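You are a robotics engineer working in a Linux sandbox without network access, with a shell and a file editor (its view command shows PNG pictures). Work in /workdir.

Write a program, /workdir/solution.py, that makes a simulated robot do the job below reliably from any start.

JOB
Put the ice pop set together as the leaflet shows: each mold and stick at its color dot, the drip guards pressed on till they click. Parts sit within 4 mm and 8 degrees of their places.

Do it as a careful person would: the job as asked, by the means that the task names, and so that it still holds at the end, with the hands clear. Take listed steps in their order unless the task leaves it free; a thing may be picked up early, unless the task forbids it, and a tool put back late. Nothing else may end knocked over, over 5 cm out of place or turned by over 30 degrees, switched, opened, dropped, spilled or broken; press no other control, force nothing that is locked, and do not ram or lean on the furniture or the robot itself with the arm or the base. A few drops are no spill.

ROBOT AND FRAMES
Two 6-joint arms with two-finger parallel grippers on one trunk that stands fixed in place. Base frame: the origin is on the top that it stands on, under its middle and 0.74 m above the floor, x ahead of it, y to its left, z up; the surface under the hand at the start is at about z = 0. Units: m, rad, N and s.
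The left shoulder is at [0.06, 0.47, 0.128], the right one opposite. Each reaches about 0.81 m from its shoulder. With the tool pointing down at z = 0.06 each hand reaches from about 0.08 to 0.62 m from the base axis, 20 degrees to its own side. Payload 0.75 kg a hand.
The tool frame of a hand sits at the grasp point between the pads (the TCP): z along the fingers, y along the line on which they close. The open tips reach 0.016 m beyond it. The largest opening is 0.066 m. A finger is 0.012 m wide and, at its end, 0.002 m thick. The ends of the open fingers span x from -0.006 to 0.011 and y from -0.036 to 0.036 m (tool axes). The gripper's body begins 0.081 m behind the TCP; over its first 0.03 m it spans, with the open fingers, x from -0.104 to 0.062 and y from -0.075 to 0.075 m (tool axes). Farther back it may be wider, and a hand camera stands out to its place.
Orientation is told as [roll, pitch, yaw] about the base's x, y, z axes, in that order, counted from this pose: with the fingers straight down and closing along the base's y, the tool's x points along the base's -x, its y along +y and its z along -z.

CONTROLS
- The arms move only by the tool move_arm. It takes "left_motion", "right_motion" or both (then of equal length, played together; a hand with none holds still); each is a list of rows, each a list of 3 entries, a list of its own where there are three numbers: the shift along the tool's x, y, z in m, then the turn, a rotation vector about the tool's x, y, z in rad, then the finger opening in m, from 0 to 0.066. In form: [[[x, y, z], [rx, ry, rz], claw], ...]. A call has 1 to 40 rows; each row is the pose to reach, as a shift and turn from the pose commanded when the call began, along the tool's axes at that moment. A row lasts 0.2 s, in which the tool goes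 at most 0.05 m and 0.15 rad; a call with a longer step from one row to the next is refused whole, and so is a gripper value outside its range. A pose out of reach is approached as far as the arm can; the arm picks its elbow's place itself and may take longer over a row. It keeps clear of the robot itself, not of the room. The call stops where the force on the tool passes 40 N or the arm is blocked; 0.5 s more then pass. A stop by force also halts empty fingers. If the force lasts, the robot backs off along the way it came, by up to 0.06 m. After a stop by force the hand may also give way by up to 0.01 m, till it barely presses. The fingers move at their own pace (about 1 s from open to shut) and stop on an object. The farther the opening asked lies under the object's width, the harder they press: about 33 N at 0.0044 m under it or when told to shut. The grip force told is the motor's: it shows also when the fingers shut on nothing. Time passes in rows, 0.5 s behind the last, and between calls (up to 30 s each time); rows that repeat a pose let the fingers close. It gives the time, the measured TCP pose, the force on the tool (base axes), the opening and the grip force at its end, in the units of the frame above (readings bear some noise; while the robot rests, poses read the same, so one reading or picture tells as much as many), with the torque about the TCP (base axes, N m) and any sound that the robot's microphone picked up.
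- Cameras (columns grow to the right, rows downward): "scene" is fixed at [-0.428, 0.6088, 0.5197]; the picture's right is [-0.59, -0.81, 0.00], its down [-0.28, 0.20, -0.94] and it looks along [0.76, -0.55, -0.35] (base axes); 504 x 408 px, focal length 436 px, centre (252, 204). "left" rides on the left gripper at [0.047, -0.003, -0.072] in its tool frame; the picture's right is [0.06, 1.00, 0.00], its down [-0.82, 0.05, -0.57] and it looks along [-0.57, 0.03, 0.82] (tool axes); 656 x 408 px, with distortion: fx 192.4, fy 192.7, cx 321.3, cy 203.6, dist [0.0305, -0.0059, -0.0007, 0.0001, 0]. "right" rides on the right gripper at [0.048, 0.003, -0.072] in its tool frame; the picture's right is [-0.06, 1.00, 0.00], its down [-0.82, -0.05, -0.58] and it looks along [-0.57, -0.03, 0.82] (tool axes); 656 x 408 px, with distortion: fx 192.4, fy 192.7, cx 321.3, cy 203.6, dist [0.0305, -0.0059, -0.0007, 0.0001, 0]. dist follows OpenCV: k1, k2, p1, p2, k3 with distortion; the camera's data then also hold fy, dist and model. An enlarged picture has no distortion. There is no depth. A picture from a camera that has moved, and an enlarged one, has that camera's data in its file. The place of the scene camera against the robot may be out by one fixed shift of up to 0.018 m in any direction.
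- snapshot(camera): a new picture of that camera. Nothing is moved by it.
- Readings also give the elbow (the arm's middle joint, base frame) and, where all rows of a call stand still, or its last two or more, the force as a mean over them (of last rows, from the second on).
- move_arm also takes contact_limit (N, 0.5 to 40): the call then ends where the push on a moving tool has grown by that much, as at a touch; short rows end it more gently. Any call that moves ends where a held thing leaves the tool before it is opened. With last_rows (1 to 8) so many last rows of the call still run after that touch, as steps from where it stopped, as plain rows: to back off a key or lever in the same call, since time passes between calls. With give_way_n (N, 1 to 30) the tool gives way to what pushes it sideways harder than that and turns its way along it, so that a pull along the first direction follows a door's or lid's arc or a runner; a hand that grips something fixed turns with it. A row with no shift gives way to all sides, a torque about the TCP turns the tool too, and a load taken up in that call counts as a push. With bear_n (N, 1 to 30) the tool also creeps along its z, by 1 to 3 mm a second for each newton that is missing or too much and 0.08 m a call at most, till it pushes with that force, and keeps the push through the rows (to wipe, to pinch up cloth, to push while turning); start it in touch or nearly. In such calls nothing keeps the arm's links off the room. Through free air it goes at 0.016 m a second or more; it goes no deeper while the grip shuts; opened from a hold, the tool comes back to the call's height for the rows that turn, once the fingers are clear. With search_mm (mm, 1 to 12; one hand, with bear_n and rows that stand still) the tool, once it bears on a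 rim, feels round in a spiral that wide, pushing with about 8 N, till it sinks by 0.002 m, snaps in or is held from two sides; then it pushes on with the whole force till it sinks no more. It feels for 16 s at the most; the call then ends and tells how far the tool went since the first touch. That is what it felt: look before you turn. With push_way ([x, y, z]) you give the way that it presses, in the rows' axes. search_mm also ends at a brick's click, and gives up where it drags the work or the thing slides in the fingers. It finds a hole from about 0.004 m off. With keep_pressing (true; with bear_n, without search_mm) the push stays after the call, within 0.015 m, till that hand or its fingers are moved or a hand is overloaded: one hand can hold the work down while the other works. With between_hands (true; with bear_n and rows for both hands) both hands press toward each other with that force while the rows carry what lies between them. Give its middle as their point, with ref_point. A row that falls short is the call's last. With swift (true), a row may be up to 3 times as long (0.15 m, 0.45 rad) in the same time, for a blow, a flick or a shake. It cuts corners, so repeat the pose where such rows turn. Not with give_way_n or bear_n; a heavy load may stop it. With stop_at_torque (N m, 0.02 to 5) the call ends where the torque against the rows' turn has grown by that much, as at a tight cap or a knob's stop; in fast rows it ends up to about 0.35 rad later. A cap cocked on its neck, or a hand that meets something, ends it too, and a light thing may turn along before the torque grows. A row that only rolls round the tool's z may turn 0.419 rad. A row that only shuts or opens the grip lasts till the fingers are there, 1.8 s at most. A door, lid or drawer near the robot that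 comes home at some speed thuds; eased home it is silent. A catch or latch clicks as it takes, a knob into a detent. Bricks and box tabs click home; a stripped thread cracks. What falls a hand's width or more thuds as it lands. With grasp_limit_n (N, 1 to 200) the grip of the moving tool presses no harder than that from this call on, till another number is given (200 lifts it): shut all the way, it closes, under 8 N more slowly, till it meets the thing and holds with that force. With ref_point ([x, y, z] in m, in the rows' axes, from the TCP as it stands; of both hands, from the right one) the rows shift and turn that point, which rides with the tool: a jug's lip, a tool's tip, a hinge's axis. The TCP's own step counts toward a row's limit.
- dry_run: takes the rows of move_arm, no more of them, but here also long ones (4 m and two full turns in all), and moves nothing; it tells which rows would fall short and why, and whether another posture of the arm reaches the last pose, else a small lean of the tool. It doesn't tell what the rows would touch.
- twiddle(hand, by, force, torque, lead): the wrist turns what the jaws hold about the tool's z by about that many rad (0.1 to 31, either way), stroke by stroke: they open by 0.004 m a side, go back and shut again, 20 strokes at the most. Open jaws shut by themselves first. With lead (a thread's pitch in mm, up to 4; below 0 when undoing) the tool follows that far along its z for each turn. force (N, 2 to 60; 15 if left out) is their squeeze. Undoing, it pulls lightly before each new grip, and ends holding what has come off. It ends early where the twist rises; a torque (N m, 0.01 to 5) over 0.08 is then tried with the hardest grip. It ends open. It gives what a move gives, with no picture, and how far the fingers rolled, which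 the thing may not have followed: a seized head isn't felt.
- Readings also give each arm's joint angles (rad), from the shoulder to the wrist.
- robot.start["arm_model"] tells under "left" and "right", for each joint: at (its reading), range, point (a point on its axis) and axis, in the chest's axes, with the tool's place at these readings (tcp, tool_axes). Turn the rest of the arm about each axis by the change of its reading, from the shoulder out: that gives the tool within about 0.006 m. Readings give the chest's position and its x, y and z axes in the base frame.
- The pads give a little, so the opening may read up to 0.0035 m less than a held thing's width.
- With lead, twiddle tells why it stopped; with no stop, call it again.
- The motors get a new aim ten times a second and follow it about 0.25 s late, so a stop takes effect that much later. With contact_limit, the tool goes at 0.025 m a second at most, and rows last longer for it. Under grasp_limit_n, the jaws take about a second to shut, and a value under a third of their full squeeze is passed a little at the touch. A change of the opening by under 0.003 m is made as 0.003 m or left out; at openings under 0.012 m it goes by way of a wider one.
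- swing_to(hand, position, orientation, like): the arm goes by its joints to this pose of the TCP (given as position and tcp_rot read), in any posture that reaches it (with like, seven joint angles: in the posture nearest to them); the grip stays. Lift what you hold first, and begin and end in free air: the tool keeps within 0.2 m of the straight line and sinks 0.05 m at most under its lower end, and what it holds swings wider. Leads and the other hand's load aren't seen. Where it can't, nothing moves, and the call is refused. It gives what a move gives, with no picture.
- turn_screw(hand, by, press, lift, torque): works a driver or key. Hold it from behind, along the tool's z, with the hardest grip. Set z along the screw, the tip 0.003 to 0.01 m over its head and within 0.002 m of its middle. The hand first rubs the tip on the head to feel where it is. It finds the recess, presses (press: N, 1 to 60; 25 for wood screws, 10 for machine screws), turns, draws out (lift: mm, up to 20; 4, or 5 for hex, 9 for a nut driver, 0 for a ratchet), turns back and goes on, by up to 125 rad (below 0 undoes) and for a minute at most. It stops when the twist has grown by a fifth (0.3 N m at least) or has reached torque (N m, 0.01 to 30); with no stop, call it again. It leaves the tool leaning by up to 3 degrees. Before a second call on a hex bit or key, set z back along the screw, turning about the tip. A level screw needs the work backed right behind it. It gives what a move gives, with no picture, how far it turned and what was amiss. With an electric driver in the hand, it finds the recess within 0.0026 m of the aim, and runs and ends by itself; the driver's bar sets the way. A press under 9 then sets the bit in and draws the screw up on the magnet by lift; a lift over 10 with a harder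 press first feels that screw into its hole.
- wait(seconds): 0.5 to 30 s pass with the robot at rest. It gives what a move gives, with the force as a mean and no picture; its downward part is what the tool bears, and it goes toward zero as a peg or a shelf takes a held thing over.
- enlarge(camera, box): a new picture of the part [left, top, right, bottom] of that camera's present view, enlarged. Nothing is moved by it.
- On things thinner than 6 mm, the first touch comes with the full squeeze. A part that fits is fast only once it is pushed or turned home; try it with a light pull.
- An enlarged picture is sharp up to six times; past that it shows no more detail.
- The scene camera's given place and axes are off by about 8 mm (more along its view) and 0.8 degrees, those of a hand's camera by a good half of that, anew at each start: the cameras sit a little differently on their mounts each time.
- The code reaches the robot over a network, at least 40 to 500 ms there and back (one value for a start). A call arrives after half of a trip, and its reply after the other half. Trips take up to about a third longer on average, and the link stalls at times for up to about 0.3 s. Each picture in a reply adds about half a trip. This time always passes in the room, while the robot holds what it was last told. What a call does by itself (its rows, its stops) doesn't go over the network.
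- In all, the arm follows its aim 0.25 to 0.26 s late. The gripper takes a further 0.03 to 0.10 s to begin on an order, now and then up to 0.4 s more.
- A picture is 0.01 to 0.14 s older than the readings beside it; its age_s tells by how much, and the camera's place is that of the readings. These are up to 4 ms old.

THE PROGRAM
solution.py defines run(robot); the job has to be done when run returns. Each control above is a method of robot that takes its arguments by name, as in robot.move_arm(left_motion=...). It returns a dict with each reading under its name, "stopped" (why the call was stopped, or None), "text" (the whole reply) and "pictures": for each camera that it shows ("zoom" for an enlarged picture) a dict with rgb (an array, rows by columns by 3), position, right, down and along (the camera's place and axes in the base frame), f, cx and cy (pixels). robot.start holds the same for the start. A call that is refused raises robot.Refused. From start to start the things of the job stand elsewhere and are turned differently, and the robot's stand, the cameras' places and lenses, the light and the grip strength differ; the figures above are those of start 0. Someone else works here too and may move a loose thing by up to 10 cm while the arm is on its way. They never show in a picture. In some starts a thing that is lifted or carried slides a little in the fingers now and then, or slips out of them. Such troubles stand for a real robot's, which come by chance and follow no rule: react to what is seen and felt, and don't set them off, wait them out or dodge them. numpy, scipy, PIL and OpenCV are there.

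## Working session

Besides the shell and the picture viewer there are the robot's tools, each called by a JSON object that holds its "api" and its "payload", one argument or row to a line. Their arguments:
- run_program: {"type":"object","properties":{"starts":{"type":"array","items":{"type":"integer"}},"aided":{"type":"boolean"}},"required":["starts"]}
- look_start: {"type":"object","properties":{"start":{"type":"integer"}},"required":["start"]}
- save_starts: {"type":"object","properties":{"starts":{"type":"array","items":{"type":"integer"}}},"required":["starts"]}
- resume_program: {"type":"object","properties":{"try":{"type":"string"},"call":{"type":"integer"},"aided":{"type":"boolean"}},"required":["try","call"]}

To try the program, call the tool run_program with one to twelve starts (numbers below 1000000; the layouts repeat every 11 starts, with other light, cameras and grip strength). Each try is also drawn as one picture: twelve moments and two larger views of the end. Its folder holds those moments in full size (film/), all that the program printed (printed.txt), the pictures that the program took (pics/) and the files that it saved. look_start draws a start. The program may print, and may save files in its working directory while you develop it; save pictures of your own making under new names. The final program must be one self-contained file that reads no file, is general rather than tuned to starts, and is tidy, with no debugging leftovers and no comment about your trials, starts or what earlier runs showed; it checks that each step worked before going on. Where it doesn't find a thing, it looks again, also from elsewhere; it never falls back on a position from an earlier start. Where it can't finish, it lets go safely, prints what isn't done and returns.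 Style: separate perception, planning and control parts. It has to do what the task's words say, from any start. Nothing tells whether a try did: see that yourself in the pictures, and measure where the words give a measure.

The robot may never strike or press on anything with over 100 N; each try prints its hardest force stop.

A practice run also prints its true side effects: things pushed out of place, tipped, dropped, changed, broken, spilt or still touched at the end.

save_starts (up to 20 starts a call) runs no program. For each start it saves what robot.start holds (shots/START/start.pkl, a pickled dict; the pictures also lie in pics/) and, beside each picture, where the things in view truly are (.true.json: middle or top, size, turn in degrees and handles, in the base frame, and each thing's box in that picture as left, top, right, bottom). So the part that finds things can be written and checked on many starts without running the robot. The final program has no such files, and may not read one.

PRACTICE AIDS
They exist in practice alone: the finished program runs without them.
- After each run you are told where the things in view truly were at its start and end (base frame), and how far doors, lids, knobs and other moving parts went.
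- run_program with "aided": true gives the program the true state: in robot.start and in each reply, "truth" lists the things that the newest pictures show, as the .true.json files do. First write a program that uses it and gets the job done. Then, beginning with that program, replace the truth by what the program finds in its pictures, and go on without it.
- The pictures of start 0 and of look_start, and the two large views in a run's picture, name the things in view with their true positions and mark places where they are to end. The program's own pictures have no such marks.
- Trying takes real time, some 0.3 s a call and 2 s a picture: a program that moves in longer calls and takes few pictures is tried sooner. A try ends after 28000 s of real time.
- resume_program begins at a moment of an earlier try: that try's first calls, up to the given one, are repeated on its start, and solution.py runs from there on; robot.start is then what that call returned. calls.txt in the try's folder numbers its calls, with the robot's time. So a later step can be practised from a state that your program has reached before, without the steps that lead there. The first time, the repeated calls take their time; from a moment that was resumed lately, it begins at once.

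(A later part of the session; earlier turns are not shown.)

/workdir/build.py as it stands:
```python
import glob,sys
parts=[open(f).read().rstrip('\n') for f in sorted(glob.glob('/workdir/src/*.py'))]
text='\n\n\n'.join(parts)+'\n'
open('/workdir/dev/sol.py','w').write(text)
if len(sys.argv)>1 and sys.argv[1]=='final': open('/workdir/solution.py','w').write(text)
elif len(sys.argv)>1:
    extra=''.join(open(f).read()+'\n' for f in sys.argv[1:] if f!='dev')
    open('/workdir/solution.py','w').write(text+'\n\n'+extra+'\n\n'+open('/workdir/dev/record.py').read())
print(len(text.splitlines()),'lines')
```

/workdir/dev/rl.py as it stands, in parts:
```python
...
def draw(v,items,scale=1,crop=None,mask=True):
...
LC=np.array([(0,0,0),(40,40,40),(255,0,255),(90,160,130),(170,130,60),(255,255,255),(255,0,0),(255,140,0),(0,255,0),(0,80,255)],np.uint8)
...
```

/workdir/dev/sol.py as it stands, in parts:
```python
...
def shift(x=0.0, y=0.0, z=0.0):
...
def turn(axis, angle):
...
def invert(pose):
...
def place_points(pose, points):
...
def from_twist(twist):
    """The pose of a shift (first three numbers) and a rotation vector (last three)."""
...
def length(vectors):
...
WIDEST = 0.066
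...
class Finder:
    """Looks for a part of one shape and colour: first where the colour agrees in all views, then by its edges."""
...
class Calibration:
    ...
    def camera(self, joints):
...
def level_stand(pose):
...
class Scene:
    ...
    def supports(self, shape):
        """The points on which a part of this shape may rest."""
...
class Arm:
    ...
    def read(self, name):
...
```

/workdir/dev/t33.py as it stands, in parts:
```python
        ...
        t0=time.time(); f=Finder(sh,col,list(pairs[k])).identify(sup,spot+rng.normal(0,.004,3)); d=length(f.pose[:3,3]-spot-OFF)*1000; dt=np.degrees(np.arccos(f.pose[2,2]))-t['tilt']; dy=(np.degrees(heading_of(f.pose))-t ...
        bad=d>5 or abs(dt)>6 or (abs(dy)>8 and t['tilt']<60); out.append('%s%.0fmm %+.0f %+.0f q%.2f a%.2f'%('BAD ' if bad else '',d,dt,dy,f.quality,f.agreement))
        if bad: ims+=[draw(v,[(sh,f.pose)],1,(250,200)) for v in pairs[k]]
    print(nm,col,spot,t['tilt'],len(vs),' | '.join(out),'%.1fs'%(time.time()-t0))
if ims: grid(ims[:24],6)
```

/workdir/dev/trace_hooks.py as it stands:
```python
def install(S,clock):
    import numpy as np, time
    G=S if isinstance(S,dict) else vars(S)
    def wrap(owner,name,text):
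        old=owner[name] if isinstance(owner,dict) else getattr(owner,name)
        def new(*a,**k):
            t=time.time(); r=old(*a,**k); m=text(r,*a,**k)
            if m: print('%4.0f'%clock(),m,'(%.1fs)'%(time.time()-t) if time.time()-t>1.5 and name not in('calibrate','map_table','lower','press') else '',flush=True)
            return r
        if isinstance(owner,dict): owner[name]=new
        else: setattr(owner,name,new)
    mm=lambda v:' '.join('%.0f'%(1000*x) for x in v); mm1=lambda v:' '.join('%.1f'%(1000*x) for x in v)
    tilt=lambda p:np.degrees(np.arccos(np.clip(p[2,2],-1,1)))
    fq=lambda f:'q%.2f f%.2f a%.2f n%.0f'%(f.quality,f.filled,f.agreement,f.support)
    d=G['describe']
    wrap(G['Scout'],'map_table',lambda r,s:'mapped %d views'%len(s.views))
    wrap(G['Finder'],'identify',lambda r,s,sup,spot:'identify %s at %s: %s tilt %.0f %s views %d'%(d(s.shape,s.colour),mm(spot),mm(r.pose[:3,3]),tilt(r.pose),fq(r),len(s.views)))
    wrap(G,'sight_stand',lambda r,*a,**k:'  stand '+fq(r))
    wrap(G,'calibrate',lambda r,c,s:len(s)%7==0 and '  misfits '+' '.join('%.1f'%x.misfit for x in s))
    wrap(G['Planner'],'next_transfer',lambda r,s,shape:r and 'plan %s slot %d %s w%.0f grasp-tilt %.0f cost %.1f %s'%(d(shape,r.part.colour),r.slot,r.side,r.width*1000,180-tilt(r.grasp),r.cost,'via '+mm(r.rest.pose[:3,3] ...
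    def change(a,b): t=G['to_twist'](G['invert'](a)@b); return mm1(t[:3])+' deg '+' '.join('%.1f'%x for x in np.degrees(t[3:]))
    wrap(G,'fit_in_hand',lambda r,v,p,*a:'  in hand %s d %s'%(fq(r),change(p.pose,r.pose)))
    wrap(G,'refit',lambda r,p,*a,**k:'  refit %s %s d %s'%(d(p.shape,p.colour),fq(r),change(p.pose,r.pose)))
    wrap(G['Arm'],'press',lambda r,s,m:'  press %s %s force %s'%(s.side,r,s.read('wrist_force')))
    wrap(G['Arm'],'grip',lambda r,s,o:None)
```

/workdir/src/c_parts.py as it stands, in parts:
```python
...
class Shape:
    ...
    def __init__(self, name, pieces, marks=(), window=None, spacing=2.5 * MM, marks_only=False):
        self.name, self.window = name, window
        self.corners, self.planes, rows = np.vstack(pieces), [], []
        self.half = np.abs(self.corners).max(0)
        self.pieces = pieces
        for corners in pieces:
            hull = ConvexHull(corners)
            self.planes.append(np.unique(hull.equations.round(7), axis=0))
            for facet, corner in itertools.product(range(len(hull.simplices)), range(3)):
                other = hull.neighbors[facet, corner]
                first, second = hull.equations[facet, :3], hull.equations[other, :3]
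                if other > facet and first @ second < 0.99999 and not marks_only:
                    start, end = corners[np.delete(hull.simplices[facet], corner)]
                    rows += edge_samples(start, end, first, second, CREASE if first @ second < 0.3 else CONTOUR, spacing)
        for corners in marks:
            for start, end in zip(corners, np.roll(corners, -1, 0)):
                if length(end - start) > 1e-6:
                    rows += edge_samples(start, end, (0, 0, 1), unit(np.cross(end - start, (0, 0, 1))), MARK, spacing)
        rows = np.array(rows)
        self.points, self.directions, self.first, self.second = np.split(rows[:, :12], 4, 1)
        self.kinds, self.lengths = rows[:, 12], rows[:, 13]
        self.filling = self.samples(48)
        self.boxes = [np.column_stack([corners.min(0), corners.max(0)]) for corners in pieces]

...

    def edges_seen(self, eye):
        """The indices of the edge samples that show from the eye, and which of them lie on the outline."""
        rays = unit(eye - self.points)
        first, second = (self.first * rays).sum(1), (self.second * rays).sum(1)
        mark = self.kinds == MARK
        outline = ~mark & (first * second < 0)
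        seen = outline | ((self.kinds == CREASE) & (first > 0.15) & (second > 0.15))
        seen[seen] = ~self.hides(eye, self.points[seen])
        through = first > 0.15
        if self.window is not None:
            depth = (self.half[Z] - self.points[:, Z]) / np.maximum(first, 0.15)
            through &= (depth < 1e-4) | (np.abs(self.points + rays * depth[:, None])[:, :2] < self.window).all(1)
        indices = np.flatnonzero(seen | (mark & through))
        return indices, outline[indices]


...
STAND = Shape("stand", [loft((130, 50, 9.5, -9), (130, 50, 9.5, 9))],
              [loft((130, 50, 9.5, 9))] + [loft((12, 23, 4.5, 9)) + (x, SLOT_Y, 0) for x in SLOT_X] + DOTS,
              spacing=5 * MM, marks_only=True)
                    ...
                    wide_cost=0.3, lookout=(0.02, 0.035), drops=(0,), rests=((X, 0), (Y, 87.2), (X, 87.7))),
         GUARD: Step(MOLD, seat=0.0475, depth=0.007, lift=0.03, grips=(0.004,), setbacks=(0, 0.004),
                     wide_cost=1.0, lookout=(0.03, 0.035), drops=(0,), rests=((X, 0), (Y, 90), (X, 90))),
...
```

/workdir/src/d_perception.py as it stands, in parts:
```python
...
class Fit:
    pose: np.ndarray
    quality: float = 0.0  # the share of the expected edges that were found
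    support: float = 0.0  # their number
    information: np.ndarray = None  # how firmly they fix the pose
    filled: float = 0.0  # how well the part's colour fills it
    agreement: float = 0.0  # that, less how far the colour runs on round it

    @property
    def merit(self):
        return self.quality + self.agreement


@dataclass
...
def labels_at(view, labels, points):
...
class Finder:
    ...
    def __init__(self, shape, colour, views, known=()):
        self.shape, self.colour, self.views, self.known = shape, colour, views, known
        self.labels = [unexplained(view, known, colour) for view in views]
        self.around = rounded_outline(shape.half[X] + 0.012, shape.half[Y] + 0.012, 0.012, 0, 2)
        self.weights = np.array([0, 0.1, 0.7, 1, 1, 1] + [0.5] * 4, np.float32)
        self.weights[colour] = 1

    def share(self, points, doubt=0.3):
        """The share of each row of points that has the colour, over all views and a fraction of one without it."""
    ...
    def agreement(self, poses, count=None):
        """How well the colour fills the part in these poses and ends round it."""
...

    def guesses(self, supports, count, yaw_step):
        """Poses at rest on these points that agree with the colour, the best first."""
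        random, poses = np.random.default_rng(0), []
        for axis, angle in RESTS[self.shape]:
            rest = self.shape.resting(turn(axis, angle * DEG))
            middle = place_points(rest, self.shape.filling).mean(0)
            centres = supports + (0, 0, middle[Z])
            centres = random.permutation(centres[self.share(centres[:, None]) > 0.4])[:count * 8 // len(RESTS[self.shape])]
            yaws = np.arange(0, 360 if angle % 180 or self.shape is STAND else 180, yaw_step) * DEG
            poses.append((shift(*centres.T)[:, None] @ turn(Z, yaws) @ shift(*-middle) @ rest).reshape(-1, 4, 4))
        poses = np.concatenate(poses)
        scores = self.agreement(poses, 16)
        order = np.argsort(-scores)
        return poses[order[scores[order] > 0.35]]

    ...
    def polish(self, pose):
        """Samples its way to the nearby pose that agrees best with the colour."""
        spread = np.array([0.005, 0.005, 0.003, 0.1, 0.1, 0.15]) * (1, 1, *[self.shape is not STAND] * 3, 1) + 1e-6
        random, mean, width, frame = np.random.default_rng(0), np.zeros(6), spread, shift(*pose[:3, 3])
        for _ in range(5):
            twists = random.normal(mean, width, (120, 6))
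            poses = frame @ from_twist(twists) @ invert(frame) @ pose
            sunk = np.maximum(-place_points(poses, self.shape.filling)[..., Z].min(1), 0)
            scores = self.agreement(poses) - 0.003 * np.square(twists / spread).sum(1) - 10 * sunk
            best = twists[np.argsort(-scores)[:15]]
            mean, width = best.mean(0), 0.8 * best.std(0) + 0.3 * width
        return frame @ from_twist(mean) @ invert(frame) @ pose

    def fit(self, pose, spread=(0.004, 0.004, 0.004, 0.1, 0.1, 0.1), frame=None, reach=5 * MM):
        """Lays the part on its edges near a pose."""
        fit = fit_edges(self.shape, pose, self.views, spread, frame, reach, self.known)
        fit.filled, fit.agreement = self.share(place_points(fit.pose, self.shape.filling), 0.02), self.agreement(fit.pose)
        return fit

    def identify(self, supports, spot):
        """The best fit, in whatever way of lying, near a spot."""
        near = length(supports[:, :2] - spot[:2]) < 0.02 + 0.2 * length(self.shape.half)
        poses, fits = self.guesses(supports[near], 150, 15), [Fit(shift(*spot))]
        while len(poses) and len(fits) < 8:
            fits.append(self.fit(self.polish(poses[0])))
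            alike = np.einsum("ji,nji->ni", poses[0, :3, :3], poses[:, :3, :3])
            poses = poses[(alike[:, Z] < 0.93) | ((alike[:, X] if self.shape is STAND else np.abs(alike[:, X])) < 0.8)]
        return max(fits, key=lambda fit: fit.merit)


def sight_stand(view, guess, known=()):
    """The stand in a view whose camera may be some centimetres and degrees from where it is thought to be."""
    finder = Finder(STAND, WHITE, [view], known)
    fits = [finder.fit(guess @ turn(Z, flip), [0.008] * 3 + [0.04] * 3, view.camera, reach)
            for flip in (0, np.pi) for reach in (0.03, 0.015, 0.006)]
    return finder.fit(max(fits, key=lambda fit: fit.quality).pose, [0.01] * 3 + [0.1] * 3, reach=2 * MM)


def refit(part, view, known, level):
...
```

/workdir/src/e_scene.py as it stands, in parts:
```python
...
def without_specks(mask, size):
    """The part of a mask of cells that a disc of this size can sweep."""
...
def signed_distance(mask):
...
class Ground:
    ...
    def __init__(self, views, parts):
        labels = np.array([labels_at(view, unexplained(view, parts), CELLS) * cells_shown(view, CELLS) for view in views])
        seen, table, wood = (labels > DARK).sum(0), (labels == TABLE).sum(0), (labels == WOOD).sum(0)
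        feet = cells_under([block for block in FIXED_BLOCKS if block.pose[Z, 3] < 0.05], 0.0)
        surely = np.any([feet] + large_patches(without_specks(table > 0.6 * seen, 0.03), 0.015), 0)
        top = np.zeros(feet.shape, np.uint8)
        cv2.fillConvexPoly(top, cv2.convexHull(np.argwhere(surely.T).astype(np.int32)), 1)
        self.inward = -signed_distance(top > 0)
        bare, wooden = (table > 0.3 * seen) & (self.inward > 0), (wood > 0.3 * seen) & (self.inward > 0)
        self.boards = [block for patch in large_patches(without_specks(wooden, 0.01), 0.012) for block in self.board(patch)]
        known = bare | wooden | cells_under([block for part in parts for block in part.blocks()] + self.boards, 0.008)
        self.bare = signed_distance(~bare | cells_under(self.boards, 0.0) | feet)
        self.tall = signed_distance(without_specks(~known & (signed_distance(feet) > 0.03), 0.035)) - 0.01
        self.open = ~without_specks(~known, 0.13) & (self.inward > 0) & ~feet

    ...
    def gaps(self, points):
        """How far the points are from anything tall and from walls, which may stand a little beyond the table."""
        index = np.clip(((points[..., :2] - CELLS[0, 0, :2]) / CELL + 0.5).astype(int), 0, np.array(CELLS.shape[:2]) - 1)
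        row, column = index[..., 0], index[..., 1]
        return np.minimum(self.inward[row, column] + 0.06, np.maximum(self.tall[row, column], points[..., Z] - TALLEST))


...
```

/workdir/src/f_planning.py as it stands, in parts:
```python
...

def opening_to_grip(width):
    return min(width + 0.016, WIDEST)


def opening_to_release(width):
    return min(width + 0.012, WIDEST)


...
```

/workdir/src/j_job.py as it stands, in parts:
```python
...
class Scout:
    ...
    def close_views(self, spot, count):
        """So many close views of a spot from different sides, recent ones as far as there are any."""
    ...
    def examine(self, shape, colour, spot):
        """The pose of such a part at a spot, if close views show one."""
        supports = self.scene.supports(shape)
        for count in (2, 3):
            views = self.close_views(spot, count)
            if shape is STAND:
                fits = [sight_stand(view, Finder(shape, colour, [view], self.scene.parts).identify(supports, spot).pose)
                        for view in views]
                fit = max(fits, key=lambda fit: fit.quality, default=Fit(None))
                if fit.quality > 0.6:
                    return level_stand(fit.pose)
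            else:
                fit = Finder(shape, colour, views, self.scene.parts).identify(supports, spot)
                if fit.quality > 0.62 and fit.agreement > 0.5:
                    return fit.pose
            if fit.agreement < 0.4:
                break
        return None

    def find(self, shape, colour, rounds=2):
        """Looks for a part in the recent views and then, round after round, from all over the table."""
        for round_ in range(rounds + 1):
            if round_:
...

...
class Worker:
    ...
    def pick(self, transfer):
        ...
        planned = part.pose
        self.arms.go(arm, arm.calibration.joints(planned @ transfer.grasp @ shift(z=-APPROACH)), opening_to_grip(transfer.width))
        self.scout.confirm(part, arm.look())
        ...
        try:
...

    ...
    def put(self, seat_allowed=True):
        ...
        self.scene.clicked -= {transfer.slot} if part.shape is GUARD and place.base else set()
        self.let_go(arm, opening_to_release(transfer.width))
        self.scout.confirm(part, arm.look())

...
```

View /workdir/pics/a.png

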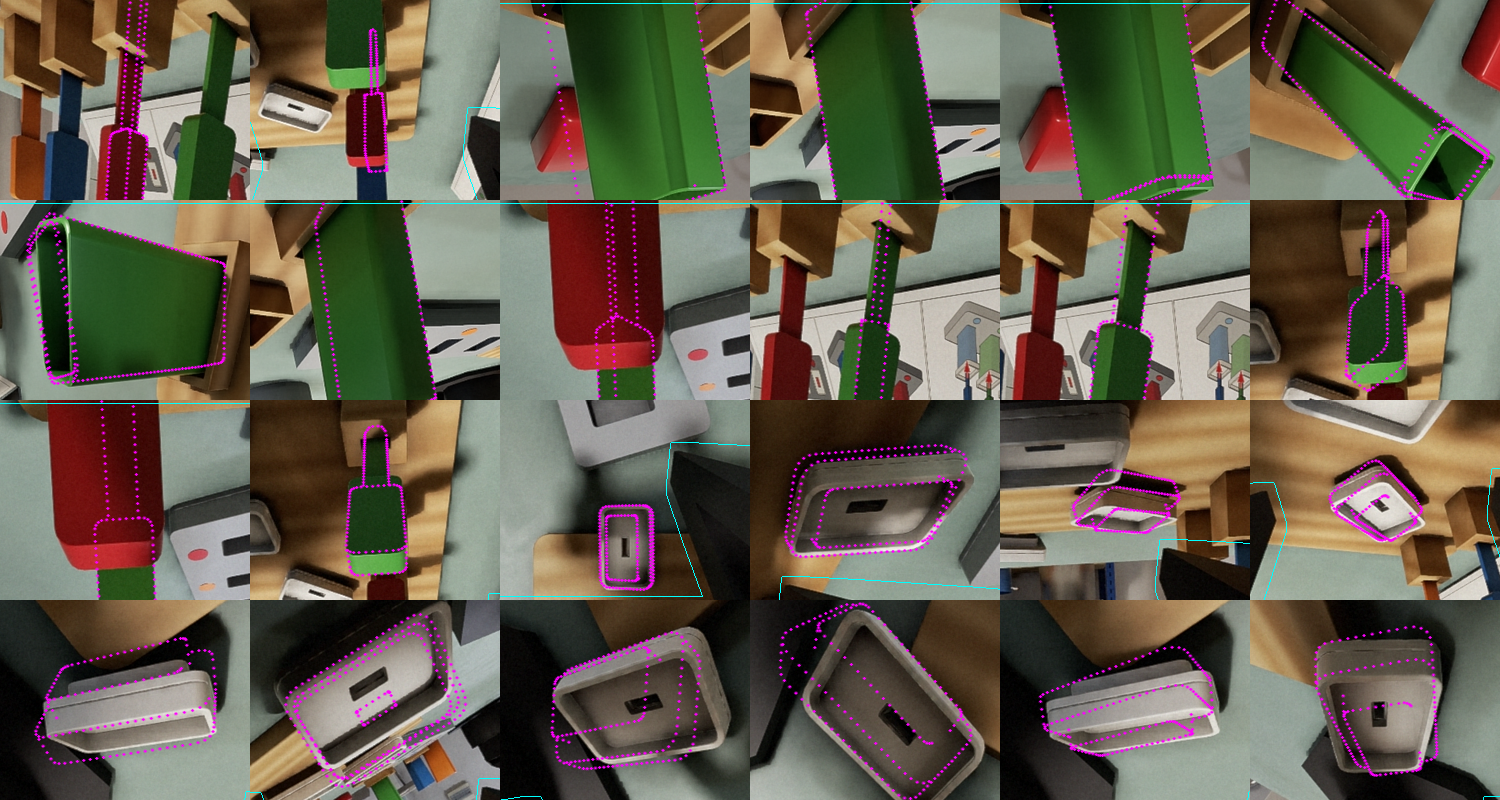

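```bash
cd /workdir; python - <<'E'
p='src/c_parts.py'; s=open(p).read()
s=s.replace('''        self.corners, self.planes, rows = np.vstack(pieces), [], []
''','''        self.corners, self.planes, self.main_planes, rows = np.vstack(pieces), [], [], []
''')
s=s.replace('''            self.planes.append(np.unique(hull.equations.round(7), axis=0))
''','''            self.planes.append(np.unique(hull.equations.round(7), axis=0))
            normals = np.vstack([np.eye(3), -np.eye(3)])
            if np.ptp(corners[:, Z]) > 0.08:
                normals = hull.equations[np.argmax(normals @ hull.equations[:, :3].T, 1), :3]
            self.main_planes.append(np.float32(np.column_stack([normals, -(normals @ corners.T).max(1)])))
''')
s=s.replace('''    def edges_seen(self, eye):''','''    def met_by(self, eyes, rays):
        """For each eye and its row of rays (in the part's frame): which meet the part, taken with sharp corners."""
        met = False
        for planes in self.main_planes:
            slopes = np.float32(rays) @ planes[:, :3].T + np.float32(1e-9)
            crossing = -np.float32(eyes @ planes[:, :3].T + planes[:, 3])[:, None] / slopes
            met = met | (np.where(slopes < 0, crossing, 0).max(-1) < np.where(slopes > 0, crossing, np.inf).min(-1))
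        return met

    def edges_seen(self, eye):''')
open(p,'w').write(s)
p='src/d_perception.py'; s=open(p).read()
s=s.replace('''    agreement: float = 0.0  # that, less how far the colour runs on round it

    @property
    def merit(self):
        return self.quality + self.agreement
''','''    agreement: float = 0.0  # that, less how far the colour runs on round it
    covered: float = 0.0  # how much of the patch of that colour it covers

    @property
    def merit(self):
        return self.quality + 0.5 * (self.agreement + self.covered)
''')
s=s.replace('''        self.weights[colour] = 1
''','''        self.weights[colour] = 1
        self.patches = []
''')
s=s.replace('''    def guesses(self, supports''','''    def sample_patches(self, spot):
        """Samples, in each view, the rays of the patch of the colour that lies most nearly on a spot."""
        steps = np.linspace(-1, 1, 81) * (length(self.shape.half) + 0.012)
        plane = np.stack(np.meshgrid(steps, steps, [0.0]), -1)[:, :, 0]
        off_centre, random, self.patches = length(plane) / steps[-1], np.random.default_rng(0), []
        for view, labels in zip(self.views, self.labels):
            eye = view.camera[:3, 3]
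            points = spot + plane @ Rotation.align_vectors([spot - eye], [[0, 0, 1]])[0].as_matrix().T
            coloured = (labels_at(view, labels, points) == self.colour) & (off_centre < 1)
            patches, count = ndimage.label(coloured)
            if count:
                sizes = np.bincount(patches.ravel(), np.exp(-4 * off_centre.ravel() ** 2))[1:]
                chosen = points[np.isin(patches, 1 + np.flatnonzero(sizes > 0.3 * sizes.max()))]
                self.patches.append((eye, random.permutation(chosen)[:120] - eye))

    def coverage(self, poses, count=None):
        """The share of the patches that the part covers in these poses."""
        back = invert(poses.reshape(-1, 4, 4))
        met = [self.shape.met_by(place_points(back, eye[None])[:, 0], rays[:count] @ np.swapaxes(back[:, :3, :3], 1, 2))
               for eye, rays in self.patches]
        return (np.hstack(met).mean(1) if met else np.zeros(len(back))).reshape(poses.shape[:-2])

    def guesses(self, supports''')
s=s.replace("scores = self.agreement(poses) - 0.003","scores = self.agreement(poses) + self.coverage(poses) - 0.003")
s=s.replace('''self.share(place_points(fit.pose, self.shape.filling), 0.02), self.agreement(fit.pose)
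''','''self.share(place_points(fit.pose, self.shape.filling), 0.02), self.agreement(fit.pose)
        fit.covered = float(self.coverage(fit.pose))
''')
old=s[s.index("    def identify("):s.index("def sight_stand(")]
new='''    def identify(self, supports, spot):
        """The best fit, in whatever way of lying, near a spot."""
        self.sample_patches(spot)
        near = length(supports[:, :2] - spot[:2]) < 0.02 + 0.2 * length(self.shape.half)
        poses, fits = self.guesses(supports[near], 150, 15)[:6000], [Fit(shift(*spot))]
        poses = poses[np.argsort(-self.agreement(poses, 16) - self.coverage(poses, 30))]
        while len(poses) and len(fits) < (5 if self.shape is STAND else 20):
            fits.append(self.fit(self.polish(poses[0])))
            alike = np.einsum("ji,nji->ni", poses[0, :3, :3], poses[:, :3, :3])
            poses = poses[(alike[:, Z] < 0.93) | ((alike[:, X] if self.shape is STAND else np.abs(alike[:, X])) < 0.9)]
        random = np.random.default_rng(0)
        for attempt in range(24 if len(fits) > 1 and self.shape is not STAND else 0):
            fits.sort(key=lambda fit: -fit.merit)
            over = turn(Y, np.pi * (attempt % 4 == 0))
            fits.append(self.fit(fits[attempt % 3].pose @ over @ from_twist(random.normal(0, [0.002] * 3 + [0.12] * 3))))
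        return max(fits, key=lambda fit: fit.merit)


'''
s=s.replace(old,new); open(p,'w').write(s)
E
python build.py; cd dev; sed -i "s/q%.2f a%.2f'%('BAD ' if bad else '',d,dt,dy,f.quality,f.agreement)/q%.2f a%.2f c%.2f'%('BAD ' if bad else '',d,dt,dy,f.quality,f.agreement,f.covered)/; s/bad=d>5 /bad=d>6.5 /; s/\[:6\]:/[:8]:/" t33.py; export OMP_NUM_THREADS=1 OPENBLAS_NUM_THREADS=1; python t33.py
```

```text
1939 lines
40 40
stick 6 [ 0.35  -0.318  0.064] 1 3 5mm +1 -1 q0.75 a0.70 c0.97 | 5mm +0 -3 q0.78 a0.65 c0.96 | 5mm +1 -1 q0.70 a0.59 c0.96 0.8s
mold [0.216 0.189 0.053] views 0
stick [ 0.35  -0.444  0.064] views 0
mold 8 [0.352 0.158 0.053] 0 6 5mm +1 -0 q0.95 a0.76 c1.00 | 4mm +0 -1 q0.89 a0.78 c1.00 | 5mm +0 -0 q0.93 a0.69 c0.99 | 4mm +1 -0 q0.90 a0.71 c1.00 | 5mm +0 -1 q0.84 a0.75 c1.00 | 5mm +1 -0 q0.89 a0.70 c0.99 | 5mm +1 -0 q0.84 a0.70 c0.99 | 4mm +0 -0 q0.93 a0.68 c1.00 1.6s
stick 8 [ 0.35  -0.256  0.064] 1 5 4mm +0 -1 q0.84 a0.61 c1.00 | 6mm +3 +3 q0.78 a0.64 c1.00 | 5mm +0 -2 q0.92 a0.64 c1.00 | 4mm +0 -3 q0.90 a0.66 c1.00 | 3mm +4 +0 q0.86 a0.71 c1.00 | 6mm +0 +0 q0.78 a0.64 c0.99 | 4mm +0 -0 q0.86 a0.63 c1.00 | 4mm +0 -0 q0.84 a0.71 c0.99 0.9s
mold [0.275 0.279 0.053] views 0
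stick [ 0.35  -0.382  0.064] views 0
guard 5 [ 0.262 -0.239  0.017] 0 3 5mm +0 -1 q0.92 a0.75 c0.98 | 4mm +0 -0 q0.88 a0.76 c0.80 | 4mm +0 -0 q0.93 a0.67 c0.74 2.6s
guard 5 [ 0.245 -0.319  0.017] 0 5 4mm +1 -0 q0.90 a0.84 c0.99 | 4mm +0 -0 q0.93 a0.77 c0.89 | 4mm +0 -0 q0.88 a0.85 c0.99 | 4mm +0 -0 q0.92 a0.82 c1.00 | 4mm +0 -0 q0.88 a0.84 c0.99 | 4mm +0 -0 q0.92 a0.81 c0.88 | 4mm +0 -0 q0.93 a0.79 c0.90 | 4mm +0 -0 q0.92 a0.82 c0.98 2.2s
guard 5 [ 0.285 -0.392  0.017] 0 2 4mm +0 -1 q0.87 a0.49 c0.72 2.2s
guard 5 [ 0.201 -0.481  0.013] 35 5 5mm +0 -1 q0.85 a0.60 c0.65 | 5mm +1 -1 q0.86 a0.69 c0.76 | BAD 14mm +114 +4 q0.66 a0.67 c0.73 | 5mm +0 -1 q0.87 a0.73 c0.82 | 5mm +0 -1 q0.92 a0.80 c0.97 | 5mm +0 -1 q0.82 a0.60 c0.79 | 5mm +2 -1 q0.81 a0.68 c0.93 | BAD 10mm +66 -1 q0.65 a0.75 c0.71 2.1s
```

```bash
cd /workdir/dev; sed -i 's/if bad: ims+=\[draw(v,\[(sh,f.pose)\],1,(250,200)) for v in pairs\[k\]\]/if bad: ims+=[im for v in pairs[k] for im in both(v,[(sh,f.pose)],1,(330,260))]/; s/grid(ims\[:24\],6)/grid(ims[:16],4)/' t33.py; cat >> rl.py <<'E'
def both(v,*a):
    import copy
    w=copy.copy(v); w.rgb=LC[v.labels]; return [draw(v,*a),draw(w,*a)]
E
export OMP_NUM_THREADS=1 OPENBLAS_NUM_THREADS=1; python t33.py guard | tail -1
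```

```text
guard 5 [ 0.201 -0.481  0.013] 35 5 4mm +1 -1 q0.84 a0.57 c0.72 | 5mm +0 -1 q0.81 a0.70 c0.72 | 5mm +0 -1 q0.81 a0.61 c0.77 | 5mm +0 -0 q0.83 a0.64 c0.92 | 5mm +0 -1 q0.92 a0.80 c0.99 | BAD 6mm +30 +9 q0.58 a0.70 c0.63 | 5mm +0 -1 q0.87 a0.69 c0.92 | 5mm +0 -1 q0.89 a0.72 c0.88 2.5s
```

View /workdir/pics/a.png

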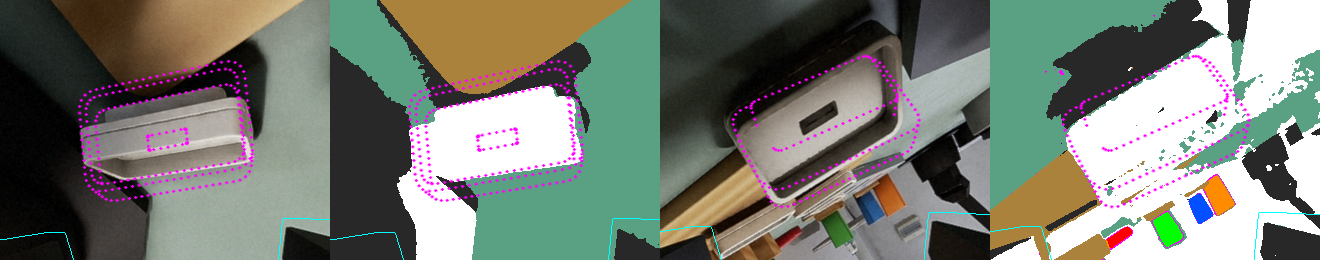

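```bash
cd /workdir; python - <<'E'
p='src/e_scene.py'; s=open(p).read()
s=s.replace('''        top = np.zeros(feet.shape, np.uint8)
        cv2.fillConvexPoly(top, cv2.convexHull(np.argwhere(surely.T).astype(np.int32)), 1)
''','''        top, whole = np.zeros((2, *feet.shape), np.uint8)
        outline = cv2.convexHull(np.argwhere(surely.T).astype(np.int32))
        cv2.fillConvexPoly(top, outline, 1)
        cv2.fillConvexPoly(whole, cv2.boxPoints(cv2.minAreaRect(outline)).round().astype(np.int32), 1)
''')
s=s.replace("without_specks(~known & (signed_distance(feet) > 0.03), 0.035)","without_specks(~known & (whole > 0) & (signed_distance(feet) > 0.03), 0.035)")
s=s.replace("self.inward[row, column] + 0.06","self.inward[row, column] + 0.07")
open(p,'w').write(s)
p='src/f_planning.py'; s=open(p).read()
s=s.replace('''def opening_to_grip(width):
    return min(width + 0.016, WIDEST)


def opening_to_release(width):
    return min(width + 0.012, WIDEST)
''','''def opening_for(width):
    return min(width + 0.012, WIDEST)
''').replace('opening_to_grip','opening_for').replace('opening_to_release','opening_for')
open(p,'w').write(s)
p='src/j_job.py'; s=open(p).read()
s=s.replace('opening_to_grip','opening_for').replace('opening_to_release','opening_for')
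old=s[s.index("        for count in (2, 3):"):s.index("    def find(")]
new='''        for count, least in ((2, 0.76), (3, 0.7), (4, 0.64)):
            views = self.close_views(spot, count)
            if shape is STAND:
                fits = [sight_stand(view, Finder(shape, colour, [view], self.scene.parts).identify(supports, spot).pose)
                        for view in views]
                fit = max(fits, key=lambda fit: fit.quality, default=Fit(None))
            else:
                fit = Finder(shape, colour, views, self.scene.parts).identify(supports, spot)
            if fit.quality > least and fit.agreement > 0.45 and fit.support > 60:
                return level_stand(fit.pose) if shape is STAND else fit.pose
            if fit.agreement < 0.4:
                break
        return None

'''
s=s.replace(old,new); open(p,'w').write(s)
p='src/c_parts.py'; s=open(p).read()
s=s.replace("grips=(0.004,), setbacks=(0, 0.004),","grips=(0.004,), setbacks=(0, 0.003, 0.006),")
open(p,'w').write(s)
p='dev/trace_hooks.py'; s=open(p).read()
s=s.replace("'q%.2f f%.2f a%.2f n%.0f'%(f.quality,f.filled,f.agreement,f.support)","'q%.2f f%.2f a%.2f%s n%.0f'%(f.quality,f.filled,f.agreement,' c%.2f'%f.covered if f.covered else '',f.support)")
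open(p,'w').write(s)
E
python build.py; cd dev; cat > all.sh <<'E'
#!/bin/bash
# all.sh tag "options" starts...
export OMP_NUM_THREADS=1 OPENBLAS_NUM_THREADS=1; tag=$1; opt=$2; shift; shift; mkdir -p out
printf '%s\n' "$@" | xargs -P 2 -I{} sh -c "timeout 900 python sim.py {} $opt > out/$tag{}.txt 2>&1"
for n in "$@"; do echo "== $n"; grep -E "Trouble|RESULT|Not done|Error|SLIPS|MOVED" out/$tag$n.txt | sed 's/np.float64//g' | cut -c1-200 | uniq -c | tail -8; done
E
chmod +x all.sh; time ./all.sh a "" 0 1 2 3 4 5
```

```text
1935 lines
== 0
      1 Not done: no drip guard sits at the orange dot; no stick sits at the red dot; no stick sits at the orange dot; no stick sits at the green dot; no stick sits at the blue dot; no click was heard at the 
      1 RESULT good 7/12 clock 782 pics 86 calls 213 hits {'left load table': (-0.6)} real 88 s (sim 14)
== 1
     26 Trouble: the left arm stopped: out of reach.
      1 Not done: the stand was not found.
      1 RESULT good 0/12 clock 165 pics 50 calls 54 hits {} real 39 s (sim 5)
== 2
      4 Trouble: the blue stick is not where it was.
      2 Trouble: the guard did not click.
      1 Trouble: the green stick is not where it was.
      1 Not done: no click was heard at the blue dot.
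      1 RESULT good 12/12 clock 2037 pics 218 calls 527 hits {'right hand drip guard': (-5.2), 'left load table': (-0.5), 'right hand blue mold': (-7.3), 'right load table': (-71.4), 'right load blue mold': (
== 3
      1 Trouble: the orange stick is not where it was.
      1 RESULT good 12/12 clock 1084 pics 113 calls 300 hits {} real 127 s (sim 20)
== 4
      1 Trouble: the blue stick is not where it was.
      1 Trouble: the orange stick is not where it was.
      1 Not done: no stick sits at the orange dot.
      1 RESULT good 12/12 clock 1437 pics 163 calls 352 hits {'left load stand': (-8.6)} real 171 s (sim 26)
== 5
     25 Trouble: the views of the stand do not agree.
      1 Not done: the stand was not found.
      1 RESULT good 0/12 clock 2754 pics 364 calls 441 hits {} real 171 s (sim 51)
real	7m59.788s
user	14m15.600s
sys	0m5.828s
```

```bash
cd /workdir/dev/out; grep -v "refit\|in hand\|  stand" a0.txt | tail -12 | cut -c1-150; echo; head -8 a1.txt | cut -c1-150; echo; head -22 a5.txt | cut -c1-150; echo; grep -B7 -A3 "Trouble" a3.txt | cut -c1-150
```

```text
   [sim  618] seated drip guard [-0.   0.5 -1.7] tilt 0.5
 638   press right True force [ 0.     0.    26.014] 
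 641 plan drip guard slot 2 right w36 grasp-tilt 0 cost 0.5  
   [sim  654] right grips drip guard [ 0.245 -0.319  0.017] w 35 off 0.0 lean 0
   [sim  680] seated drip guard [ 0.  -0.4 -1.5] tilt 0.9
 705   press right True force [ 0.     0.    25.966] 
 708 plan drip guard slot 0 right w58 grasp-tilt 0 cost 2.6  
   [sim  723] right grips drip guard [ 0.262 -0.239  0.017] w 57 off 0.5 lean 0
   [sim  749] seated drip guard [ 0.4  0.5 -1.6] tilt 0.5
 771   press right True force [ 0.     0.    25.592] 
Not done: no drip guard sits at the orange dot; no stick sits at the red dot; no stick sits at the orange dot; no stick sits at the green dot; no stic
RESULT good 7/12 clock 782 pics 86 calls 213 hits {'left load table': np.float64(-0.6)} real 88 s (sim 14)

   [sim    9] short
Trouble: the left arm stopped: out of reach.
   [sim   15] short
Trouble: the left arm stopped: out of reach.
   [sim   22] short
Trouble: the left arm stopped: out of reach.
   [sim   28] short
Trouble: the left arm stopped: out of reach.

  98 mapped 15 views 
 111 identify stand at 205 -149 9: 202 -131 13 tilt 4 q0.47 f0.92 a0.72 c1.00 n250 views 1 
 111   stand q0.98 f0.96 a0.75 n523 
 111 identify stand at 205 -149 9: 201 -121 4 tilt 2 q0.50 f0.93 a0.68 c0.97 n213 views 1 
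 111   stand q0.97 f0.96 a0.71 n394 
 116   stand q0.97 f0.96 a0.71 n402 
 122   stand q0.98 f0.97 a0.76 n539 
 130   stand q0.97 f0.96 a0.75 n536 
 135   stand q0.98 f0.96 a0.74 n520 
 143   stand q0.96 f0.96 a0.75 n545 
 149   stand q0.99 f0.97 a0.75 n491 
 156   stand q0.97 f0.95 a0.71 n440 
 156   misfits 0.3 0.1 0.1 0.2 0.4 0.6 0.5 
 169   stand q0.99 f0.95 a0.72 n455 
 176   stand q0.98 f0.94 a0.70 n421 
 181   stand q0.99 f0.95 a0.71 n422 
 187   stand q0.98 f0.95 a0.74 n548 
Trouble: the views of the stand do not agree.
 218 identify stand at 210 -134 9: 216 -132 9 tilt 0 q0.98 f0.96 a0.74 c1.00 n509 views 1 
 218   stand q0.98 f0.96 a0.74 n508 
 218 identify stand at 210 -134 9: 216 -132 9 tilt 0 q0.99 f0.97 a0.73 c1.00 n472 views 1 
 218   stand q0.99 f0.97 a0.73 n472 

 978   refit stand q0.80 f0.92 a0.60 n260 d 0.0 -0.1 -0.0 deg 0.0 0.0 -0.0 
 978   refit drip guard q0.83 f0.97 a0.35 n148 d 0.4 0.1 -0.6 deg 0.3 -0.3 -0.1 
 995   in hand q1.00 f0.84 a0.26 n7 d -0.0 -0.3 0.2 deg -0.3 -0.1 0.0 
   [sim  995] seated green stick [-0.5 -0.6  0.7] tilt 0.7
1001   refit green stick q0.98 f0.68 a0.12 n21 d -0.4 -0.5 -0.2 deg 0.0 -0.3 -0.1 
1006   refit red stick q0.98 f0.94 a0.51 n34 d -0.7 1.4 -0.4 deg -0.5 0.2 0.3 
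1006   refit orange stick q0.97 f0.00 a0.00 n18 d -0.2 0.4 -0.5 deg 0.2 0.0 0.2 
Trouble: the orange stick is not where it was.
1046 identify orange stick at 257 -3 126: 236 7 74 tilt 22 q0.31 f0.95 a0.57 c1.00 n33 views 2 
1054 identify orange stick at 257 -3 126: 229 1 123 tilt 69 q0.38 f0.77 a0.55 c0.98 n106 views 3 (2.7s)
1058 identify orange stick at 257 -3 126: 230 1 124 tilt 70 q0.39 f0.86 a0.67 c0.99 n145 views 4 (3.6s)
```

```bash
cd /workdir/dev/out; grep -n "HIT\|Trouble" a2.txt | head -30 | cut -c1-150; grep -n "HIT\|Trouble" a4.txt | cut -c1-150; grep -h "plan" a2.txt a3.txt a4.txt | cut -c1-120
```

```text
155:   [sim 1030] HIT right load drip guard -3.1 mm
159:Trouble: the blue stick is not where it was.
164:Trouble: the blue stick is not where it was.
169:Trouble: the blue stick is not where it was.
181:Trouble: the blue stick is not where it was.
185:   [sim 1223] HIT right load blue stick -4.4 mm
195:   [sim 1268] HIT right hand drip guard -1.7 mm
211:   [sim 1350] HIT right load stand -7.2 mm
212:   [sim 1350] HIT right load stand -8.3 mm
213:   [sim 1352] HIT right load table -1.2 mm
214:   [sim 1352] HIT right load table -3.5 mm
215:   [sim 1354] HIT right load table -6.1 mm
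216:   [sim 1354] HIT right load table -8.3 mm
217:   [sim 1356] HIT right hand blue mold -3.0 mm
218:   [sim 1356] HIT right load table -16.1 mm
219:   [sim 1357] HIT right hand blue mold -5.5 mm
220:   [sim 1357] HIT right load table -23.2 mm
221:   [sim 1358] HIT right load table -30.1 mm
222:   [sim 1359] HIT right load table -37.3 mm
223:   [sim 1361] HIT right load table -44.0 mm
224:   [sim 1362] HIT right load table -50.8 mm
225:   [sim 1363] HIT right load table -57.8 mm
226:   [sim 1364] HIT right load table -64.5 mm
227:   [sim 1365] HIT right load table -71.0 mm
229:Trouble: the guard did not click.
233:Trouble: the guard did not click.
277:Trouble: the green stick is not where it was.
56:   [sim  433] HIT left load stand -7.9 mm
136:Trouble: the blue stick is not where it was.
170:Trouble: the orange stick is not where it was.
 329 plan orange mold slot 1 left w28 grasp-tilt 15 cost 0.3  
 380 plan red mold slot 0 left w28 grasp-tilt 15 cost 0.5  
 427 plan blue mold slot 3 left w28 grasp-tilt 15 cost 0.3  
 473 plan green mold slot 2 left w50 grasp-tilt 90 cost 8.2 via 465 80 12 
 516 plan green mold slot 2 right w50 grasp-tilt 52 cost 2.8 via 285 -135 44 
 568 plan green mold slot 2 right w28 grasp-tilt 0 cost 0.1  
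 613 plan drip guard slot 2 right w36 grasp-tilt 0 cost 0.4  
 679 plan drip guard slot 1 right w36 grasp-tilt 0 cost 0.7  
 745 plan drip guard slot 0 right w36 grasp-tilt 15 cost 1.1  
 812 plan drip guard slot 3 right w36 grasp-tilt 15 cost 1.4  
 886 plan red stick slot 0 right w10 grasp-tilt 0 cost 0.6  
 940 plan green stick slot 2 right w10 grasp-tilt 15 cost 0.5  
 989 plan blue stick slot 3 right w10 grasp-tilt 15 cost 0.5  
1071 plan blue stick slot 3 right w10 grasp-tilt 0 cost 0.6  
1113 plan blue stick slot 3 right w10 grasp-tilt 0 cost 0.5  
1154 plan blue stick slot 3 right w10 grasp-tilt 0 cost 0.6  
1212 plan drip guard slot 3 right w36 grasp-tilt 0 cost 1.0  
1258 plan blue mold slot 3 right w28 grasp-tilt 0 cost 2.9 via 330 -120 44 
1298 plan blue mold slot 3 right w50 grasp-tilt 0 cost 2.6  
1639 plan blue stick slot 3 right w10 grasp-tilt 0 cost 1.0  
1693 plan orange stick slot 1 right w10 grasp-tilt 0 cost 0.9  
 324 plan red mold slot 0 left w28 grasp-tilt 0 cost 0.0  
 378 plan orange mold slot 1 left w28 grasp-tilt 0 cost 0.1  
 422 plan green mold slot 2 left w28 grasp-tilt 0 cost 0.1  
 470 plan blue mold slot 3 left w28 grasp-tilt 0 cost 0.1  
 517 plan drip guard slot 0 right w36 grasp-tilt 15 cost 0.9  
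 601 plan drip guard slot 2 right w36 grasp-tilt 0 cost 0.6  
 663 plan drip guard slot 3 right w36 grasp-tilt 0 cost 0.6  
 725 plan drip guard slot 1 right w58 grasp-tilt 30 cost 3.2  
 791 plan red stick slot 0 right w10 grasp-tilt 30 cost 0.9  
 840 plan blue stick slot 3 right w10 grasp-tilt 0 cost 0.6  
 889 plan orange stick slot 1 right w10 grasp-tilt 0 cost 0.3  
 942 plan green stick slot 2 right w10 grasp-tilt 0 cost 0.1  
 320 plan red mold slot 0 left w50 grasp-tilt 42 cost 1.7  
 369 plan blue mold slot 3 left w28 grasp-tilt 0 cost 0.0  
 414 plan orange mold slot 1 left w50 grasp-tilt 42 cost 2.7  
 469 plan green mold slot 2 left w28 grasp-tilt 0 cost 0.1  
 515 plan drip guard slot 3 right w36 grasp-tilt 0 cost 0.6  
 590 plan drip guard slot 0 right w36 grasp-tilt 0 cost 1.2  
 660 plan drip guard slot 1 right w36 grasp-tilt 0 cost 0.6  
 723 plan drip guard slot 2 right w36 grasp-tilt 0 cost 1.3  
 797 plan orange stick slot 1 right w10 grasp-tilt 15 cost 0.5  
 845 plan blue stick slot 3 right w10 grasp-tilt 15 cost 0.5  
 999 plan red stick slot 0 right w10 grasp-tilt 15 cost 0.6  
1056 plan green stick slot 2 right w10 grasp-tilt 0 cost 0.3  
```

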